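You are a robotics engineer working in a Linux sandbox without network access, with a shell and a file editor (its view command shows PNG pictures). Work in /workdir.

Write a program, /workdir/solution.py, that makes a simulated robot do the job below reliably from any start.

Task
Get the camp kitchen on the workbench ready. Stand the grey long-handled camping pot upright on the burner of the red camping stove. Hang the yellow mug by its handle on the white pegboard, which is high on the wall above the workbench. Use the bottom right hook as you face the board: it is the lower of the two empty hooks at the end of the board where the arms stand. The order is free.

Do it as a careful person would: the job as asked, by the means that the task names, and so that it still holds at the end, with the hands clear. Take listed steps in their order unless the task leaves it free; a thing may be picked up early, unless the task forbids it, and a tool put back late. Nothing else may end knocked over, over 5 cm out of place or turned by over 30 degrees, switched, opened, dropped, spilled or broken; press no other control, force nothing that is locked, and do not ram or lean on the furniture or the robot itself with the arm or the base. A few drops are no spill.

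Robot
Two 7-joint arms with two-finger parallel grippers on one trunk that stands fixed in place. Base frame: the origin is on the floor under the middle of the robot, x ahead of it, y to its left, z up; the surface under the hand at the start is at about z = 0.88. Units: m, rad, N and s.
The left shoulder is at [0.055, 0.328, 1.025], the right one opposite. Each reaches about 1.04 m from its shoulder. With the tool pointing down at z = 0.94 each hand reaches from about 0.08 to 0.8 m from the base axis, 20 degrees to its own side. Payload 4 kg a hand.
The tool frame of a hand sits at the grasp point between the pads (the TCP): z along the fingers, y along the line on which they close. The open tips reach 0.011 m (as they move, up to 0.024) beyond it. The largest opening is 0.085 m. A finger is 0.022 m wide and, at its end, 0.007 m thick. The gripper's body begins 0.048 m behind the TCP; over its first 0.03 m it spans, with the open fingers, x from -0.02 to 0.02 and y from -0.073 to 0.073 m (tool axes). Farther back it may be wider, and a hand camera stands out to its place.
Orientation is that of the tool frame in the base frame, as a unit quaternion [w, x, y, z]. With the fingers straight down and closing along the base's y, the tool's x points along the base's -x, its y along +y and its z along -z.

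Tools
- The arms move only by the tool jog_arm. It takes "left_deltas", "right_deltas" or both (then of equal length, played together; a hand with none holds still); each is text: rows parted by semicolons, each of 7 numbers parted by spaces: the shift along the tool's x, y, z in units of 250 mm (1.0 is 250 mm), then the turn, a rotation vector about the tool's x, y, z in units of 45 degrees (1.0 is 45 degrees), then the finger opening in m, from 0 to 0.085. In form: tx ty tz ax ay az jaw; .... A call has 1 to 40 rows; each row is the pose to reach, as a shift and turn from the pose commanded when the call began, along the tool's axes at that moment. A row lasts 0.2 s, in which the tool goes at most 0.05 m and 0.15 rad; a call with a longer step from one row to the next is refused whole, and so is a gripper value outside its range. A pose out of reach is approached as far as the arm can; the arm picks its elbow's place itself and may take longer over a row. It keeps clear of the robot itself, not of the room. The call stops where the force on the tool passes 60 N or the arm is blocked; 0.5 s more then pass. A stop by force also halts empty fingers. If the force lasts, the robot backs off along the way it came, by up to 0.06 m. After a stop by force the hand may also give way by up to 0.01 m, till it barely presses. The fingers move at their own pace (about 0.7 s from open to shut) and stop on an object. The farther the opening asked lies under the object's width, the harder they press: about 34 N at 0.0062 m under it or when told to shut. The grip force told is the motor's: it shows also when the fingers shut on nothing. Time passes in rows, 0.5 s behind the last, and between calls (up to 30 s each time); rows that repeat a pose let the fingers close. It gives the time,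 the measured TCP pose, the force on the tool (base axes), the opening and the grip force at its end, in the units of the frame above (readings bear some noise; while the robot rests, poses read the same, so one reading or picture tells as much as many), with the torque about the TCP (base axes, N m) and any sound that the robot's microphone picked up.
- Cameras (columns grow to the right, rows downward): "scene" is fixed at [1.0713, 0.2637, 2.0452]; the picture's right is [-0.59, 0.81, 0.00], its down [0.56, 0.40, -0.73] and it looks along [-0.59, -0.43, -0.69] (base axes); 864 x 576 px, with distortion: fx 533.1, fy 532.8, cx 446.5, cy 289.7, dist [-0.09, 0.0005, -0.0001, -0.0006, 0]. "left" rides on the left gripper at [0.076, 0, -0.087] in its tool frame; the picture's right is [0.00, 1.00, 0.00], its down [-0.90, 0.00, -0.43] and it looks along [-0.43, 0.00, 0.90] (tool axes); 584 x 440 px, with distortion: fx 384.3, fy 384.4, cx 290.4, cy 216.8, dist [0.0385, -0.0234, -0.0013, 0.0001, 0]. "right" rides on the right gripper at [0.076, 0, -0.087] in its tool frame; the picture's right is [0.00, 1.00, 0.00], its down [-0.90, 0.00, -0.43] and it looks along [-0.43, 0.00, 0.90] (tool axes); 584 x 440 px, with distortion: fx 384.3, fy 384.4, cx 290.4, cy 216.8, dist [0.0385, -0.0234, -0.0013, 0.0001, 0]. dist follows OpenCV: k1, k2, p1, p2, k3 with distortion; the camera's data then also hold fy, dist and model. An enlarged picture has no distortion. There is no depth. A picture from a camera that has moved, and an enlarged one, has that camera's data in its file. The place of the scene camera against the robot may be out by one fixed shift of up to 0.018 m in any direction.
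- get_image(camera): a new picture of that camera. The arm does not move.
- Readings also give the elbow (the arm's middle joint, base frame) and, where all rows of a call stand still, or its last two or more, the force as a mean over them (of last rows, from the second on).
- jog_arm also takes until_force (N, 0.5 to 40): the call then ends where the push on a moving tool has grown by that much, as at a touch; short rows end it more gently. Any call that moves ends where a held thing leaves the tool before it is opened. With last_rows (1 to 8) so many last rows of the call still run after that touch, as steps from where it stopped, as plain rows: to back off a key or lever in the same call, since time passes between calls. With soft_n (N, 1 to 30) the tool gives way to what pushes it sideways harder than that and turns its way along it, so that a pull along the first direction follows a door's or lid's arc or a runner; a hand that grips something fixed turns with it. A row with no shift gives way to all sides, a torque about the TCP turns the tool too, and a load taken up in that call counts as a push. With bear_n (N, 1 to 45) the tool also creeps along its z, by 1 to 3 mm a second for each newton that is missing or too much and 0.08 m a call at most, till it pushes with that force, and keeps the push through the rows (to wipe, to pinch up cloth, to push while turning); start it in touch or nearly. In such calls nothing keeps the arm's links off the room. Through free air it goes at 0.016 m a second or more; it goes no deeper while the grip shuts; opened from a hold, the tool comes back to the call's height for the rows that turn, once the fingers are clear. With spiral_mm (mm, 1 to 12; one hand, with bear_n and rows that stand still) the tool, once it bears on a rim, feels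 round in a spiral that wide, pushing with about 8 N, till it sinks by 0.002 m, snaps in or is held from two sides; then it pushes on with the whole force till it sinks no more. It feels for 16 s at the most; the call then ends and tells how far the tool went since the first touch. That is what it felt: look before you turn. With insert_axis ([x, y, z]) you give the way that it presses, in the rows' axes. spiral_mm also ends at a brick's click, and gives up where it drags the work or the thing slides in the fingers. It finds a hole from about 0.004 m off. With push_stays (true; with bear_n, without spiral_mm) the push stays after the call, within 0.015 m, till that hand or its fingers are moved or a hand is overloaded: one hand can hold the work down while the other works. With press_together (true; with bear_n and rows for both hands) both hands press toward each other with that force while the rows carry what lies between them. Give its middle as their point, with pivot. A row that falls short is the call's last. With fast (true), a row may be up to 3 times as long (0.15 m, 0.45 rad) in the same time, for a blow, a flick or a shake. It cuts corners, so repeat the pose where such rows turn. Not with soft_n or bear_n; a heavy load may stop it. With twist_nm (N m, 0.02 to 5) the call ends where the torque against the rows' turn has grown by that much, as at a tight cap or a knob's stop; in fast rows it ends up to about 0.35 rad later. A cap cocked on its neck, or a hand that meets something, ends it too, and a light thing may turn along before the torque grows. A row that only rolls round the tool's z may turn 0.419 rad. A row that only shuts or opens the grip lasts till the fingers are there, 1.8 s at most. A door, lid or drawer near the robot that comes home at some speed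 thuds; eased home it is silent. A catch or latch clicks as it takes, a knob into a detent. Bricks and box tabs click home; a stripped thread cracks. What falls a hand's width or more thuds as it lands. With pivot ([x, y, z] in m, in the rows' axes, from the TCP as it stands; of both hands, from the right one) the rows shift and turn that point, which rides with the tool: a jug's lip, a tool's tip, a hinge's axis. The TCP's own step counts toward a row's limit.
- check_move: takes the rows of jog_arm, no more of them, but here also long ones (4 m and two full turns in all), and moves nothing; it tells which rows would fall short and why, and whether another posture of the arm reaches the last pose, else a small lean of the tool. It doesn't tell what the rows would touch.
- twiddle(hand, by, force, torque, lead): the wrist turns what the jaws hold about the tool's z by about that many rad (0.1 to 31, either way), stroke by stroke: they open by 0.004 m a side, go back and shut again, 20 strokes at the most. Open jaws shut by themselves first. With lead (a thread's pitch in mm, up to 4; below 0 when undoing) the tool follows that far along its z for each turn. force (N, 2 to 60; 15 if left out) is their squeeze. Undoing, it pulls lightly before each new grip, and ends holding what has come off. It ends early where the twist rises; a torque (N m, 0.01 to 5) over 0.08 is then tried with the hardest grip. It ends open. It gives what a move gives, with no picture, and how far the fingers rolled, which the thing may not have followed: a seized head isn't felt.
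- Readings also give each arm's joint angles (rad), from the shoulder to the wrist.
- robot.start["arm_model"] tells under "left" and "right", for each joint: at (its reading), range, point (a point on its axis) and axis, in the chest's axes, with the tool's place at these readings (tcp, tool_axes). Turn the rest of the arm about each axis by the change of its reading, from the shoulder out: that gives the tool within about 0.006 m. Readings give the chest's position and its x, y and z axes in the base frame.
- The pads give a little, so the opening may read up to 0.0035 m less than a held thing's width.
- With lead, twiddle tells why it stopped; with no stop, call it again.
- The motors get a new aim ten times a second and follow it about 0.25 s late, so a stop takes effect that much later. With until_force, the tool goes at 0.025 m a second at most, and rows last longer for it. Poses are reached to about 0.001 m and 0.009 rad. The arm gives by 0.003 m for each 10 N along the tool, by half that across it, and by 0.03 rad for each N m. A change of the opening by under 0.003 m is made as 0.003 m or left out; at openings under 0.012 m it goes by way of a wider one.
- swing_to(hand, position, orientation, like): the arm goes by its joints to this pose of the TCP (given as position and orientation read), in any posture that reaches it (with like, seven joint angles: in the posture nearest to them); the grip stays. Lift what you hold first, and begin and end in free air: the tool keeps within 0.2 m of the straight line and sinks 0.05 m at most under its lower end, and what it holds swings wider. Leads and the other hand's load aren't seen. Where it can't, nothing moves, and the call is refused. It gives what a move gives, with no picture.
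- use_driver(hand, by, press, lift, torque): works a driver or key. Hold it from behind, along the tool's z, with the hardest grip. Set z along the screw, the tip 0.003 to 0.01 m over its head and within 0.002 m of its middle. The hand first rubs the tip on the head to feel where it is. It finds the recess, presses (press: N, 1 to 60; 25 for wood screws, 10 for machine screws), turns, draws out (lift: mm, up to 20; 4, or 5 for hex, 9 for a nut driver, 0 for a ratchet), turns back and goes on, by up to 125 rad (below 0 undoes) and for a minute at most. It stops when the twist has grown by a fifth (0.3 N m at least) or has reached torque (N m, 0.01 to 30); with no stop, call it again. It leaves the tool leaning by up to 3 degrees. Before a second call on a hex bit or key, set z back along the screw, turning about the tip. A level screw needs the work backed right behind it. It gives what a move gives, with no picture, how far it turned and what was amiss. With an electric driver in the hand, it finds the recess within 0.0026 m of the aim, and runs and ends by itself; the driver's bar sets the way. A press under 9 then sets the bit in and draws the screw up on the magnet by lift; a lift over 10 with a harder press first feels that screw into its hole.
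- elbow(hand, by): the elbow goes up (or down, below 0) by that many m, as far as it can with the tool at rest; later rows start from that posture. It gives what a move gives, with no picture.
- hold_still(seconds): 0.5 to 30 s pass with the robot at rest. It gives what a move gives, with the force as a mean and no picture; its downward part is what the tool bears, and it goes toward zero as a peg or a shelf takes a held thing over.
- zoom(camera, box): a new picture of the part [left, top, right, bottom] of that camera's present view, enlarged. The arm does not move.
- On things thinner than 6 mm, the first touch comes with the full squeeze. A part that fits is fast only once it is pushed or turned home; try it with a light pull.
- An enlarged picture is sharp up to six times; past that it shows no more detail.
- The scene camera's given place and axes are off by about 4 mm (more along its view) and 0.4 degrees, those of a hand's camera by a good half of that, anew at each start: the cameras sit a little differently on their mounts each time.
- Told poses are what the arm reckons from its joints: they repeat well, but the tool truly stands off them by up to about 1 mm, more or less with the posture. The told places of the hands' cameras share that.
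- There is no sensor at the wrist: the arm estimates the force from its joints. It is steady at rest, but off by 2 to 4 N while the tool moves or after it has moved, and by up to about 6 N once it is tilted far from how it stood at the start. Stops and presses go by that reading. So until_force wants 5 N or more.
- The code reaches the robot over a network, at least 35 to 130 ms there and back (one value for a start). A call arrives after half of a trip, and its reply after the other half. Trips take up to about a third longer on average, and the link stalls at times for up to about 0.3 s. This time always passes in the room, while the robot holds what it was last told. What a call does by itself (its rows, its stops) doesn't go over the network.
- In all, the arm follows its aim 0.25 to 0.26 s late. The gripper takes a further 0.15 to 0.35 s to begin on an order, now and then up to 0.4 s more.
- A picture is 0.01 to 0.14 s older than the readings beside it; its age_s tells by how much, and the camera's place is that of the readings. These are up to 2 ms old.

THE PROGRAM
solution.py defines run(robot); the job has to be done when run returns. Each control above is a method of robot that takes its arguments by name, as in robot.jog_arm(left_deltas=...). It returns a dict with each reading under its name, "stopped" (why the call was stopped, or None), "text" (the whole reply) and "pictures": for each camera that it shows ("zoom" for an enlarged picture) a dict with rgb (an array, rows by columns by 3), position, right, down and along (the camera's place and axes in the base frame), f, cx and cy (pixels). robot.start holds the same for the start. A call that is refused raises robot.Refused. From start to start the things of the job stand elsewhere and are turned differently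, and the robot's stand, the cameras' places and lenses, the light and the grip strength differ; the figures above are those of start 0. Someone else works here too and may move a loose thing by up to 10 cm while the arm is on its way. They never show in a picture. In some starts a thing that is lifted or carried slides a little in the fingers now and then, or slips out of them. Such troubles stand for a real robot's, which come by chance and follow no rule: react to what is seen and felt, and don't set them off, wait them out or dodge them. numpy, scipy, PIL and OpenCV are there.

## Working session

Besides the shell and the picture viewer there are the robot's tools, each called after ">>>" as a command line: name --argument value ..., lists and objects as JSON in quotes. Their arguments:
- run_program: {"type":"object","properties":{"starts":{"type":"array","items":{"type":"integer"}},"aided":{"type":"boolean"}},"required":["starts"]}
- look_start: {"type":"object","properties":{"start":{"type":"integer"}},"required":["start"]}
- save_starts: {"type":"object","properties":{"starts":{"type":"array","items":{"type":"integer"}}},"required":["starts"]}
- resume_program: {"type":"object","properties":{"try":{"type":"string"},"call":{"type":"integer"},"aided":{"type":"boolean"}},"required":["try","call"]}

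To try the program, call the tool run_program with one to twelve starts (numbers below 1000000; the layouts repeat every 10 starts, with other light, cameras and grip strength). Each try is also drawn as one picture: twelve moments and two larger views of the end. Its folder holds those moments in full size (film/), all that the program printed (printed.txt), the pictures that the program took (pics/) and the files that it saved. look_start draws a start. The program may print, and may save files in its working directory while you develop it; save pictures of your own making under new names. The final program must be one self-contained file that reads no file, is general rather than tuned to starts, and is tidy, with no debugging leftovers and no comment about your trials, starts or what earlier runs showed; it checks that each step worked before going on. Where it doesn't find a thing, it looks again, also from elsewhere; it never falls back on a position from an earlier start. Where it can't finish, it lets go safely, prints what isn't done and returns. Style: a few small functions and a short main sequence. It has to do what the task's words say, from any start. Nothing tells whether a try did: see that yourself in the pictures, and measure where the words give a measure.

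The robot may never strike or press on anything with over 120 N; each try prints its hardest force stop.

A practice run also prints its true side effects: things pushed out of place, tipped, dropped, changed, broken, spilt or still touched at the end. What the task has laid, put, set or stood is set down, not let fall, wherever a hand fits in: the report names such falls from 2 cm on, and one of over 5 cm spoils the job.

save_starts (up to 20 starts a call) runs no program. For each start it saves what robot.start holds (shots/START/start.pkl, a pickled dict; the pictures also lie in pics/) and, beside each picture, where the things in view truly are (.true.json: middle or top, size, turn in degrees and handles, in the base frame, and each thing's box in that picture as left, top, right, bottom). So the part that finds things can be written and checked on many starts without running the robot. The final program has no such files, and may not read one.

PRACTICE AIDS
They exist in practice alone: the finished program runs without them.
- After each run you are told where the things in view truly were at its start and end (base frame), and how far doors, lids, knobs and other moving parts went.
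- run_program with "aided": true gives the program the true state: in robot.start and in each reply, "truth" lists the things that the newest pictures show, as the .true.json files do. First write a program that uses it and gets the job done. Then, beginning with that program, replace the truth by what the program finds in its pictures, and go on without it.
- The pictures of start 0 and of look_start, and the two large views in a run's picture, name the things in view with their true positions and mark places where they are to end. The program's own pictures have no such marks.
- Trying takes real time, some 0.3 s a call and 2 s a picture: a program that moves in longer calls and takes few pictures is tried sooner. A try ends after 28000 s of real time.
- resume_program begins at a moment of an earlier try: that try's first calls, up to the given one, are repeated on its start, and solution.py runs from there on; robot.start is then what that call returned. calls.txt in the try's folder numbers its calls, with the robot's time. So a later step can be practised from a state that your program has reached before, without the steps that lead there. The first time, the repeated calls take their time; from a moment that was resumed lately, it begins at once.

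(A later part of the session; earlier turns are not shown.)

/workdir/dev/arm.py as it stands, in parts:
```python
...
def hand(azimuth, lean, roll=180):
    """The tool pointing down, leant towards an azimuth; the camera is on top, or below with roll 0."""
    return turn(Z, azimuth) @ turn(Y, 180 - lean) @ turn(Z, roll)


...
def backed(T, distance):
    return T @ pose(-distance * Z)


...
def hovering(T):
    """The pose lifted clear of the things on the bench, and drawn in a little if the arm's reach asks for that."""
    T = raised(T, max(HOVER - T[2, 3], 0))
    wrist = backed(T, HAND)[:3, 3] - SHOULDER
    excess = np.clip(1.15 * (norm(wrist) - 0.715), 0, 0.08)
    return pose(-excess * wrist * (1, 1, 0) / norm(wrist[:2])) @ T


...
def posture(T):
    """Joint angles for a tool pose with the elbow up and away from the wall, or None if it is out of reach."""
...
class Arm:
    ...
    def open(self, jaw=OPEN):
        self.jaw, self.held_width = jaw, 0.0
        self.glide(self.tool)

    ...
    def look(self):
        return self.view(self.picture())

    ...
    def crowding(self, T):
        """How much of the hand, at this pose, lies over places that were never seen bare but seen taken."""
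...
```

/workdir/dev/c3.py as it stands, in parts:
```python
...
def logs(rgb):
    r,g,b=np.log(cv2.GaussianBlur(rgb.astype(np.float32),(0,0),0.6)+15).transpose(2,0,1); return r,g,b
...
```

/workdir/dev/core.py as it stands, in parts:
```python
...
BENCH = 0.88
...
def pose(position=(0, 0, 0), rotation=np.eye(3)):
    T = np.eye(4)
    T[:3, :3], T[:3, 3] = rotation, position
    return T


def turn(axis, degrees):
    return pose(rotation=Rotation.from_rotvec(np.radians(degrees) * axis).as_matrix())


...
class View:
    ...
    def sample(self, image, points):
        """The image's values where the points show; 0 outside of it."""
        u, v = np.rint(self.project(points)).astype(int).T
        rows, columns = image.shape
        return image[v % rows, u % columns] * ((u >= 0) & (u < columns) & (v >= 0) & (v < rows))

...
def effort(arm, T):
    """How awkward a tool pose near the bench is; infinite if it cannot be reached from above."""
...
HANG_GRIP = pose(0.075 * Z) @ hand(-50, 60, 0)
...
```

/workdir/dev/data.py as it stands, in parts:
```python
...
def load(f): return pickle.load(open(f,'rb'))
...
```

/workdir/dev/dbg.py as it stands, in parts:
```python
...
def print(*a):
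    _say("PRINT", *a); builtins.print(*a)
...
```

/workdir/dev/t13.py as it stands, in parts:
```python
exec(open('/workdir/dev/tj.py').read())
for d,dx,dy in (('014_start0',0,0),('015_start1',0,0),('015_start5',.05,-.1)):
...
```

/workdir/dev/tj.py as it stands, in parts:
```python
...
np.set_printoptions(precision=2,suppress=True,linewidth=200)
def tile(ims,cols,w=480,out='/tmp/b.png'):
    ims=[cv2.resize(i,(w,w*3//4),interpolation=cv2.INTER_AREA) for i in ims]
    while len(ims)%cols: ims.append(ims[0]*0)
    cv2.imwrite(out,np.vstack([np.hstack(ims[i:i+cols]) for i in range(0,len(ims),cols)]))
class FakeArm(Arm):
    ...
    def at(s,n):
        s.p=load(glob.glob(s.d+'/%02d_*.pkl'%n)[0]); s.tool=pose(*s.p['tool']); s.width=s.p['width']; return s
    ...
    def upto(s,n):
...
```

```bash
cd /workdir; cat dev/data.py; cat dev/slips.py; ls runs; python3 - <<'E'
import json,glob
for s in range(10):
    f=glob.glob('/workdir/shots/%d/pics/*scene*.true.json'%s)[0]
    d=json.load(open(f))
    d=d if isinstance(d,list) else d.get('things',d)
    if s==0: print([ (t['name'],t.get('centre'),t.get('size')) for t in d])
    print(s,[(t['name'][-5:],t.get('centre'),t.get('yaw')) for t in d if t['name'] in('mug','camping pot') or 'stove' in t['name']])
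E
```

```text
import pickle,glob,json,numpy as np
from scipy.spatial.transform import Rotation as Rot
def load(f): return pickle.load(open(f,'rb'))
def T(pic,name):
    for t in pic.get('truth') or []:
        if t['name']==name: return t
def upright(t):
    yaw,d=(t['yaw'],0.0184) if t['name']=='mug' else ((t['yaw']-90+180)%360-180,0.0567)
    a=np.radians(yaw); o=np.array(t['centre'])-d*np.array([np.cos(a),np.sin(a),0]); o[2]=t['foot_top_z'][0]
    return o,yaw
def files(pat): return sorted(glob.glob('/workdir/runs/009_*/*'+pat+'.pkl'))
def scenes():
    for s in range(20):
        st=load('/workdir/shots/%d/start.pkl'%s); p=dict(st['pictures']['scene'])
        j=glob.glob('/workdir/shots/%d/pics/*scene*.true.json'%s)[0]; t=json.load(open(j))
        p['truth']=t if isinstance(t,list) else t.get('things',t); yield 's%d'%s,p
    for f in files('00_scene'): yield f.split('/')[-2][4:],load(f)
import re,sys
for s in sys.argv[1:]:
    L=open(s+'/printed.txt').read().split('\n')
    print('==',s)
    prev=None
    for i,l in enumerate(L):
        m=re.match(r'(\S+)\s+t(\d+) (\[.*?\]) err.* w (\S+)\s+(?:pot (\[.*?\]) y(\S+) t(\S+))?\s*(?:mug (\[.*?\]) y(\S+) t(\S+))?(.*)',l)
        if m:
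            w=float(m.group(4))
            if w<0.01 or 0.05<w<0.083 or 'STOP' in l:
                obj = ('pot',m.group(5),m.group(6),m.group(7)) if w<0.01 and i<32 else ('mug',m.group(8),m.group(9),m.group(10))
                print(m.group(1),'t'+m.group(2),re.sub(r'\s+',' ',m.group(3)),'w',w,*obj,re.sub(r'\s+',' ',m.group(11))[:70])
        elif re.match('MOVED|SLIP|FAIL',l): print(l[:100])
002_start8
003_start0
004_start0
005_start10
006_start3
006_start5
007_start3
007_start5
008_start2
008_start3
009_start20
009_start21
009_start22
009_start23
009_start24
009_start25
009_start26
009_start27
009_start28
009_start29
009_start33
009_start37
010_start0
011_start0
012_start0
013_start0
014_start0
015_start1
015_start5
016_start1
017_start12
017_start2
017_start3
017_start7
[('camping pot', [0.424, -0.12, 0.923], [0.14, 0.247, 0.086]), ('butane table stove trivet', None, [0.18, 0.18]), ('mug', [0.78, -0.139, 0.936], [0.119, 0.08, 0.095]), ('bottom right pegboard hook', None, [0.006, 0.042]), ('butane table stove knob', [0.355, -0.271, 0.918], None), ('butane canister', [0.353, -0.41, 0.922], [0.068, 0.186, 0.068]), ('butane table stove canister lock', [0.333, -0.472, 0.936], None), ('butane table stove', [0.47, -0.41, 0.931], [0.33, 0.26, 0.103]), ('chalk drawer', [0.384, -0.562, 1.278], None), ('felt pads drawer', [0.281, -0.562, 1.278], None), ('eyelets drawer', [0.384, -0.562, 1.346], None), ('rivets drawer', [0.281, -0.562, 1.346], None), ('empty seltzer can', [0.58, -0.16, 0.941], [0.066, 0.066, 0.122]), ('fuses drawer', [0.384, -0.562, 1.414], None), ('cotters drawer', [0.178, -0.562, 1.346], None), ('can crusher lever', [0.731, -0.329, 1.231], None)]
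0 [('g pot', [0.424, -0.12, 0.923], 110.0), ('rivet', None, 180.0), ('mug', [0.78, -0.139, 0.936], -90.0), (' knob', [0.355, -0.271, 0.918], None), (' lock', [0.333, -0.472, 0.936], None), ('stove', [0.47, -0.41, 0.931], 180.0)]
1 [('g pot', [0.424, -0.12, 0.923], 110.0), ('rivet', None, 180.0), ('mug', [0.78, -0.139, 0.936], -90.0), (' knob', [0.355, -0.271, 0.918], None), (' lock', [0.333, -0.472, 0.936], None), ('stove', [0.47, -0.41, 0.931], 180.0)]
2 [('g pot', [0.424, -0.17, 0.923], 110.0), ('rivet', None, 180.0), ('mug', [0.78, -0.189, 0.936], -90.0), (' knob', [0.355, -0.321, 0.918], None), (' lock', [0.333, -0.522, 0.936], None), ('stove', [0.47, -0.46, 0.931], 180.0)]
3 [('g pot', [0.474, -0.12, 0.923], 110.0), ('rivet', None, 180.0), ('mug', [0.83, -0.139, 0.936], -90.0), (' knob', [0.405, -0.271, 0.918], None), (' lock', [0.383, -0.472, 0.936], None), ('stove', [0.52, -0.41, 0.931], 180.0)]
4 [('g pot', [0.424, -0.12, 0.923], 110.0), ('rivet', None, 180.0), ('mug', [0.78, -0.139, 0.936], -90.0), (' knob', [0.355, -0.271, 0.918], None), (' lock', [0.333, -0.472, 0.936], None), ('stove', [0.47, -0.41, 0.931], 180.0)]
5 [('g pot', [0.474, -0.22, 0.923], 110.0), ('rivet', None, 180.0), ('mug', [0.83, -0.239, 0.936], -90.0), (' knob', [0.405, -0.371, 0.918], None), (' lock', [0.383, -0.572, 0.936], None), ('stove', [0.52, -0.51, 0.931], 180.0)]
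6 [('g pot', [0.424, -0.12, 0.923], 110.0), ('rivet', None, 180.0), ('mug', [0.78, -0.139, 0.936], -90.0), (' knob', [0.355, -0.271, 0.918], None), (' lock', [0.333, -0.472, 0.936], None), ('stove', [0.47, -0.41, 0.931], 180.0)]
7 [('g pot', [0.474, -0.17, 0.923], 110.0), ('rivet', None, 180.0), ('mug', [0.83, -0.189, 0.936], -90.0), (' knob', [0.405, -0.321, 0.918], None), (' lock', [0.383, -0.522, 0.936], None), ('stove', [0.52, -0.46, 0.931], 180.0)]
8 [('g pot', [0.424, -0.12, 0.923], 110.0), ('rivet', None, 180.0), ('mug', [0.78, -0.139, 0.936], -90.0), (' knob', [0.355, -0.271, 0.918], None), (' lock', [0.333, -0.472, 0.936], None), ('stove', [0.47, -0.41, 0.931], 180.0)]
9 [('g pot', [0.424, -0.12, 0.923], 110.0), ('rivet', None, 180.0), ('mug', [0.78, -0.139, 0.936], -90.0), (' knob', [0.355, -0.271, 0.918], None), (' lock', [0.333, -0.472, 0.936], None), ('stove', [0.47, -0.41, 0.931], 180.0)]
```

View /workdir/start0/pics/000_scene.png

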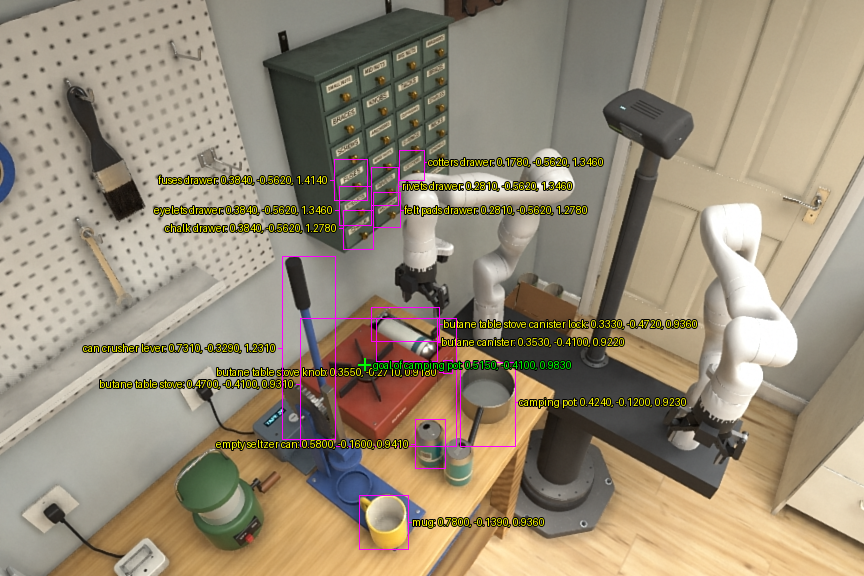

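```bash
cd /workdir; for s in 22 23 33; do python3 dev/slips.py runs/009_start$s | cut -c1-150 | tail -n 14; done; grep -n "slip\|STOP" runs/017_start3/log.txt | cut -c1-200 | head
```

```text
carry t93 [ 0.409 -0.208 1.115] w 0.0793 mug [0.42, -0.222, 1.084] -46.0 2  [-0.006 0.015 0.032] 
go t95 [ 0.409 -0.208 0.967] w 0.0796 mug [0.422, -0.222, 0.932] -46.0 1  [-0.008 0.014 0.036] 
go t97 [ 0.409 -0.208 0.943] w 0.0796 mug [0.422, -0.223, 0.928] -46.0 1  [-0.009 0.015 0.037] STOP stopped in row 5 (right hand): the force on
go t113 [ 0.407 -0.209 0.955] w 0.0796 mug [0.42, -0.223, 0.928] -46.0 0  [0.017 0.014 0.024] 
lift t114 [ 0.407 -0.209 0.975] w 0.0796 mug [0.42, -0.223, 0.947] -46.0 0  [0.018 0.013 0.025] 
go t116 [ 0.407 -0.209 1.095] w 0.0595 mug [0.411, -0.269, 0.927] -55.0 43  STOP stopped in row 4 (right hand): the held thing left the tool; the
way t118 [ 0.479 -0.269 1.248] w 0.0 mug [0.405, -0.277, 0.924] -43.0 55  
way t121 [ 0.55 -0.33 1.4 ] w 0.0 mug [0.405, -0.277, 0.924] -43.0 55  
swing t124 [ 0.607 -0.498 1.538] w 0.0 mug [0.405, -0.277, 0.924] -43.0 55  
go t126 [ 0.607 -0.528 1.534] w 0.0 mug [0.405, -0.277, 0.924] -43.0 55  
go t128 [ 0.607 -0.551 1.525] w 0.0 mug [0.405, -0.277, 0.924] -43.0 55  
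go t129 [ 0.607 -0.57 1.507] w 0.0 mug [0.405, -0.277, 0.924] -43.0 55  
go t132 [ 0.607 -0.616 1.497] w 0.0 mug [0.405, -0.277, 0.924] -43.0 55  
go t137 [ 0.607 -0.616 1.478] w 0.0 mug [0.405, -0.277, 0.924] -43.0 55  
go t24 [ 0.462 -0.082 0.946] w 0.0031 pot [0.477, -0.115, 0.923] 110.0 0  
lift t25 [ 0.462 -0.082 0.961] w 0.0027 pot [0.48, -0.113, 0.935] 110.0 4  
lift t27 [ 0.462 -0.082 1.086] w 0.0027 pot [0.479, -0.114, 1.064] 110.0 3  
carry t30 [ 0.558 -0.342 1.084] w 0.0027 pot [0.591, -0.356, 1.056] 150.0 3  
go t31 [ 0.558 -0.349 1.074] w 0.0027 pot [0.591, -0.361, 1.044] 150.0 7  
go t33 [ 0.558 -0.349 1.044] w 0.0027 pot [0.591, -0.362, 1.035] 150.0 5  STOP stopped in row 8 (right hand): the force on the tool changed by 
go t79 [ 0.83 -0.12 0.963] w 0.0796 mug [0.83, -0.139, 0.936] -90.0 0  [-0.013 0.014 0.027] 
lift t80 [ 0.83 -0.12 0.983] w 0.0796 mug [0.83, -0.139, 0.955] -90.0 0  [-0.013 0.015 0.027] 
go t82 [ 0.78 -0.12 1.123] w 0.0792 mug [0.782, -0.128, 0.947] -91.0 8  [-0.133 0.006 0.12 ] 
carry t83 [ 0.62 -0.139 1.12 ] w 0.0304 mug [0.633, -0.156, 0.938] -24.0 89  STOP stopped (right hand): the held thing left the tool; the commande
carry t88 [ 0.459 -0.158 1.115] w 0.0 mug [0.713, -0.213, 0.913] -34.0 89  
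go t90 [ 0.459 -0.158 0.967] w 0.0 mug [0.713, -0.213, 0.913] -34.0 89  
go t94 [ 0.459 -0.158 0.943] w 0.0 mug [0.713, -0.213, 0.913] -34.0 89  
FAILED mug tilted: {'name': 'mug', 'centre': [0.713, -0.213, 0.913], 'size': [0.119, 0.08, 0.095], '
go t24 [ 0.462 -0.082 0.946] w 0.0027 pot [0.478, -0.114, 0.924] 110.0 1  
lift t25 [ 0.462 -0.082 0.961] w 0.0027 pot [0.479, -0.113, 0.934] 110.0 4  
lift t27 [ 0.462 -0.082 1.086] w 0.0027 pot [0.479, -0.115, 1.063] 110.0 3  
carry t29 [ 0.558 -0.342 1.084] w 0.0027 pot [0.592, -0.356, 1.054] 150.0 3  
go t30 [ 0.558 -0.349 1.075] w 0.0027 pot [0.591, -0.362, 1.045] 150.0 7  
go t32 [ 0.558 -0.349 1.045] w 0.0027 pot [0.592, -0.363, 1.036] 150.0 5  STOP stopped in row 8 (right hand): the force on the tool changed by 
go t77 [ 0.83 -0.12 0.963] w 0.0794 mug [0.83, -0.139, 0.936] -90.0 0  [-0.012 0.015 0.027] 
lift t79 [ 0.83 -0.12 0.983] w 0.0794 mug [0.831, -0.138, 0.956] -90.0 0  [-0.012 0.014 0.027] 
go t81 [ 0.78 -0.12 1.123] w 0.0794 mug [0.78, -0.139, 1.096] -90.0 0  [-0.012 0.015 0.027] 
carry t84 [ 0.619 -0.139 1.119] w 0.0604 mug [0.784, -0.065, 0.927] -69.0 89  STOP stopped (right hand): the held thing left the tool; the commande
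carry t88 [ 0.459 -0.158 1.115] w 0.0 mug [0.785, -0.072, 0.919] -79.0 89  
go t90 [ 0.459 -0.158 0.967] w 0.0 mug [0.785, -0.072, 0.919] -79.0 89  
go t93 [ 0.459 -0.158 0.943] w 0.0 mug [0.785, -0.072, 0.919] -79.0 89  
FAILED mug tilted: {'name': 'mug', 'centre': [0.785, -0.072, 0.919], 'size': [0.119, 0.08, 0.095], '
54:   #38 t85 set_down glide (0.5114 -0.3723 1.0428 y56 t169) w 0.0028 q [-2.5, -0.4, -2.1, 1.6, -0.4, 1.2, 1.5] F [0.3, -0.1, -2.4] pot[0.547, -0.355, 1.031] y-160.0 t7 mug[0.83, -0.139, 0.936] y-90.
77:   #55 t125 take glide (0.7965 -0.1514 1.1188 y42 t145) w 0.0852 q [-2.8, -0.9, -2.1, 0.6, -1.2, 1.5, 0.9] F [0.8, -1.3, -0.7] pot[0.549, -0.354, 1.026] y-160.0 t0 mug[0.83, -0.139, 0.936] y-90.0 t
92:   #65 t156 take glide (0.7962 -0.1513 1.1165 y-138 t145) w 0.0852 q [-2.8, -0.9, -2.1, 0.6, -1.3, 1.5, -2.2] F [-0.3, 0.6, -0.3] pot[0.549, -0.354, 1.026] y-160.0 t0 mug[0.83, -0.139, 0.936] y-90.
107:   #75 t181 take glide (0.7760 -0.1552 1.1189 y58 t145) w 0.0852 q [-2.9, -0.9, -2.2, 0.5, -1.3, 1.6, 1.1] F [0.9, -1.8, -1.2] pot[0.549, -0.354, 1.026] y-160.0 t0 mug[0.83, -0.139, 0.936] y-90.0 
122:   #85 t213 take glide (0.7779 -0.1551 1.1159 y-123 t146) w 0.0852 q [-2.9, -0.9, -2.1, 0.5, -1.4, 1.6, -2.0] F [-0.2, -2.2, 0.4] pot[0.549, -0.354, 1.026] y-160.0 t0 mug[0.83, -0.139, 0.936] y-90
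138:   #95 t238 take glide (0.7963 -0.1513 1.0851 y42 t145) w 0.0852 q [-2.8, -0.9, -2.1, 0.7, -1.3, 1.4, 1.0] F [-0.6, 0.9, -0.2] pot[0.549, -0.354, 1.026] y-160.0 t0 mug[0.83, -0.139, 0.936] y-90.0 
165:   #114 t282 carry_mug glide (0.7842 -0.1466 1.0868 y-39 t140) w 0.0 q [-2.5, -1.0, -2.1, 0.5, -0.3, 1.4, -0.9] F [1.0, -0.1, -1.0] pot[0.549, -0.354, 1.026] y-160.0 t0 mug[0.802, -0.163, 0.936] y
166:PRINT mug: it slipped out of the fingers
180:   #125 t317 take glide (0.7786 -0.1562 1.0487 y-161 t160) w 0.0852 q [-2.7, -1.0, -2.1, 0.6, -1.0, 1.5, -2.7] F [0.6, -0.6, -1.5] pot[0.549, -0.354, 1.026] y-160.0 t0 mug[0.802, -0.163, 0.936] y-
196:   #136 t348 take glide (0.7777 -0.1569 1.0488 y20 t160) w 0.0848 q [-2.7, -1.0, -2.1, 0.5, -0.9, 1.5, 0.4] F [-1.1, -0.2, 0.1] pot[0.549, -0.354, 1.026] y-160.0 t0 mug[0.802, -0.163, 0.936] y-110
```

```bash
cd /workdir; ls runs/017_start12/*.pkl | xargs -n1 basename | tr '\n' ' '; cat > dev/t14.py <<'E'
exec(open('/workdir/dev/tj.py').read())
d=sys.argv[1]; a=FakeArm(d); ims=[]
for n in map(int,sys.argv[2:]):
    v=a.at(n).look()
    xs=np.arange(0.3,0.95,0.001); ys=np.arange(0.05,-0.4,-0.001)
    P=np.stack(np.meshgrid(xs,ys,[BENCH+0.004]),-1).reshape(-1,3)
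    rgb=np.stack([v.sample(np.exp(l),P).reshape(len(ys),len(xs)) for l in v.logs[::-1]],-1)
    im=np.uint8(np.clip(rgb*0.9,0,255)).copy()
    for x in np.arange(0.3,0.95,0.05):
        u=int(round((x-0.3)*1000)); cv2.line(im,(u,0),(u,450),(255,255,255),1); cv2.putText(im,'%.2f'%x,(u+2,12),0,0.35,(0,255,0),1)
    for y in np.arange(0.05,-0.4,-0.05):
        u=int(round((0.05-y)*1000)); cv2.line(im,(0,u),(650,u),(255,255,255),1); cv2.putText(im,'%.2f'%y,(2,u+24-12),0,0.35,(0,255,0),1)
    ims.append(im)
cv2.imwrite('/tmp/b.png',np.hstack(ims))
E
grep -n "locate look" runs/017_start12/log.txt | cut -c1-60
```

```text
01_find_hook_look.pkl 02_find_hook_look.pkl 03_find_hook_measure_hook.pkl 04_find_hook_measure_hook.pkl 05_find_hook_measure_hook.pkl 06_find_hook_measure_hook.pkl 07_locate_hunches.pkl 08_locate_look.pkl 09_locate_look.pkl 10_locate_hunches.pkl 11_locate_look.pkl 12_locate_look.pkl 13_take_look.pkl 14_take_look.pkl 15_take_look.pkl 16_move_pot_grip_now.pkl 17_locate_look.pkl 18_locate_look.pkl 19_follow_burner_look.pkl 20_locate_hunches.pkl 21_locate_look.pkl 22_locate_look.pkl 23_take_look.pkl 24_take_look.pkl 25_take_look.pkl 26_carry_mug_grip_now.pkl 27_locate_look.pkl 28_locate_look.pkl 29_take_look.pkl 30_take_look.pkl 31_take_look.pkl 32_thread_mug_grip_now.pkl 33_hangs_look.pkl 23:   #16 pic 08 locate look pot[0.424, -0.17, 0.923] y110.0
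26:   #18 pic 09 locate look pot[0.424, -0.17, 0.923] y110.0
30:   #21 pic 11 locate look pot[0.424, -0.17, 0.923] y110.0
33:   #23 pic 12 locate look pot[0.424, -0.17, 0.923] y110.0
60:   #44 pic 17 locate look pot[0.5, -0.404, 1.026] y-159.0
63:   #46 pic 18 locate look pot[0.5, -0.404, 1.026] y-159.0
70:   #51 pic 21 locate look pot[0.5, -0.404, 1.026] y-159.0
73:   #53 pic 22 locate look pot[0.5, -0.404, 1.026] y-159.0
100:   #74 pic 27 locate look pot[0.5, -0.404, 1.026] y-159.
103:   #76 pic 28 locate look pot[0.5, -0.404, 1.026] y-159.
```

```bash
cd /workdir; python3 dev/t14.py runs/017_start12 21 22
```

```text
(no output)
```

View /tmp/b.png

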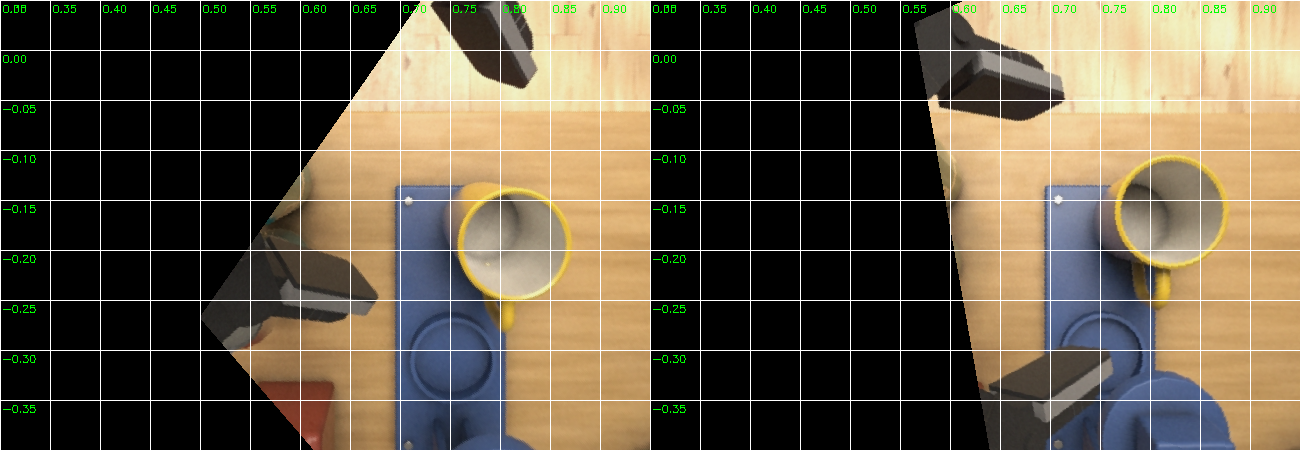

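```bash
cd /workdir; grep -n "plan_mug\|locate look" runs/017_start3/log.txt | cut -c1-120 | head -24; cat dev/t13.py
```

```text
23:   #16 pic 08 locate look pot[0.474, -0.12, 0.923] y110.0 t0 mug[0.83, -0.139, 0.936] y-90.0 t0
26:   #18 pic 09 locate look pot[0.474, -0.12, 0.923] y110.0 t0 mug[0.83, -0.139, 0.936] y-90.0 t0
31:   #22 pic 11 locate look pot[0.474, -0.12, 0.923] y110.0 t0 mug[0.83, -0.139, 0.936] y-90.0 t0
34:   #24 pic 12 locate look pot[0.474, -0.12, 0.923] y110.0 t0 mug[0.83, -0.139, 0.936] y-90.0 t0
59:   #43 pic 17 locate look pot[0.549, -0.354, 1.026] y-160.0 t0 mug[0.83, -0.139, 0.936] y-90.0 t0
62:   #45 pic 18 locate look pot[0.549, -0.354, 1.026] y-160.0 t0 mug[0.83, -0.139, 0.936] y-90.0 t0
69:   #50 pic 21 locate look pot[0.549, -0.354, 1.026] y-160.0 t0 mug[0.83, -0.139, 0.936] y-90.0 t0
72:   #52 pic 22 locate look pot[0.549, -0.354, 1.026] y-160.0 t0 mug[0.83, -0.139, 0.936] y-90.0 t0
74:plan_mug in hang_mug -> (0.0000 0.0000 0.0750 y130 t145) (0.4384 -0.1346 0.8800 y-30 t0)
84:   #60 pic 24 locate look pot[0.549, -0.354, 1.026] y-160.0 t0 mug[0.83, -0.139, 0.936] y-90.0 t0
87:   #62 pic 25 locate look pot[0.549, -0.354, 1.026] y-160.0 t0 mug[0.83, -0.139, 0.936] y-90.0 t0
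89:plan_mug in hang_mug -> (0.0000 0.0000 0.0750 y-50 t145) (0.4384 -0.1346 0.8800 y-30 t0)
99:   #70 pic 27 locate look pot[0.549, -0.354, 1.026] y-160.0 t0 mug[0.83, -0.139, 0.936] y-90.0 t0
102:   #72 pic 28 locate look pot[0.549, -0.354, 1.026] y-160.0 t0 mug[0.83, -0.139, 0.936] y-90.0 t0
104:plan_mug in hang_mug -> (0.0000 0.0000 0.0750 y145 t145) (0.4384 -0.1346 0.8800 y-30 t0)
114:   #80 pic 30 locate look pot[0.549, -0.354, 1.026] y-160.0 t0 mug[0.83, -0.139, 0.936] y-90.0 t0
117:   #82 pic 31 locate look pot[0.549, -0.354, 1.026] y-160.0 t0 mug[0.83, -0.139, 0.936] y-90.0 t0
119:plan_mug in hang_mug -> (0.0000 0.0000 0.0750 y-35 t145) (0.4384 -0.1346 0.8800 y-30 t0)
130:   #90 pic 33 locate look pot[0.549, -0.354, 1.026] y-160.0 t0 mug[0.83, -0.139, 0.936] y-90.0 t0
133:   #92 pic 34 locate look pot[0.549, -0.354, 1.026] y-160.0 t0 mug[0.83, -0.139, 0.936] y-90.0 t0
135:plan_mug in hang_mug -> (0.0000 0.0000 0.0750 y130 t145) (0.4384 -0.1346 0.8800 y-30 t0)
146:   #101 pic 36 locate look pot[0.549, -0.354, 1.026] y-160.0 t0 mug[0.83, -0.139, 0.936] y-90.0 t0
149:   #103 pic 37 locate look pot[0.549, -0.354, 1.026] y-160.0 t0 mug[0.83, -0.139, 0.936] y-90.0 t0
151:plan_mug in hang_mug -> (0.0000 0.0000 0.0750 y50 t140) (0.4384 -0.1346 0.8800 y-90 t0)
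exec(open('/workdir/dev/tj.py').read())
for d,dx,dy in (('014_start0',0,0),('015_start1',0,0),('015_start5',.05,-.1)):
    a=FakeArm('/workdir/runs/'+d).upto(22); print(d,len(a.surveys))
    o=np.array([dx,dy,0]); pot=pose(o+(.371,-.139,.88))@turn(Z,20); mug=pose(o+(.78,-.12,.888))@turn(Z,-90); spot=o+(.39,-.133,.88)
    print(' pot',np.array([effort(a,pot@g) for g in POT_GRIPS[:12]]))
    print(' hang',np.array([effort(a,pose(spot)@turn(Z,y)@HANG_GRIP) for y in range(-60,61,15)]))
    for lean in (20,30,35,40,45,50): print(' first',lean,np.array([effort(a,mug@pose(.075*Z)@hand(ar,lean)) for ar in (30,40,50,130,145)]))
    g,goal=plan_mug(a,mug,spot); print(' plan',heading(g),180-tilt(g),heading(goal))
ims=[]
for v,m in a.surveys:
    im=np.uint8(np.clip(np.exp(np.dstack(v.logs[::-1]))-15,0,255)).copy(); im[m>0,0]=255; ims.append(im)
tile(ims,4,380)
```

```bash
cd /workdir; cat > dev/t15.py <<'E'
exec(open('/workdir/dev/tj.py').read())
a=FakeArm('/workdir/runs/017_start3').upto(22)
o=np.array([.05,0,0]); mug=pose(o+(.78,-.12,.888))@turn(Z,-90); spot=np.array([0.4384,-0.1346,0.88])
for ar,lean in ((50,35),(50,40),(50,45),(50,50),(50,60),(40,50),(130,35)):
    g=pose(.075*Z)@hand(ar,lean); T=mug@g
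    print(ar,lean,'take %.1f'%effort(a,T),'crowd',a.crowding(T),a.crowding(backed(T,.08)),[posture(s) is not None for s in (T,backed(T,.08),hovering(backed(T,.08)),hovering(T))],
      'goal',np.array([effort(a,pose(spot)@turn(Z,y)@g) for y in (-90,-60,-45,-30,-15)]))
print(np.array([effort(a,pose(spot)@turn(Z,y)@HANG_GRIP) for y in (-90,-60,-45,-30,-15,0)]))
E
python3 dev/t15.py
```

```text
50 35 take inf crowd 4.2 1.1 [False, False, True, True] goal [1.75 2.1  3.15 5.97 8.48]
50 40 take inf crowd 4.1 1.1 [False, False, True, True] goal [2.1  2.5  3.72 6.8  9.62]
50 45 take 7.0 crowd 4.2 1.1 [True, True, True, True] goal [2.35 2.95 4.48  inf  inf]
50 50 take 7.1 crowd 4.1 1.1 [True, True, True, True] goal [2.65 3.55  inf  inf  inf]
50 60 take 7.5 crowd 4.0 1.0 [True, True, True, True] goal [3.4 4.9 inf inf inf]
40 50 take inf crowd 3.1 1.2 [False, False, True, True] goal [3.55 3.2  3.5   inf  inf]
130 35 take 10.9 crowd 0.9 1.8000000000000003 [True, True, True, True] goal [ 9.12 13.08 13.73 13.35 13.3 ]
[ inf  inf  inf 3.   4.   4.05]
```

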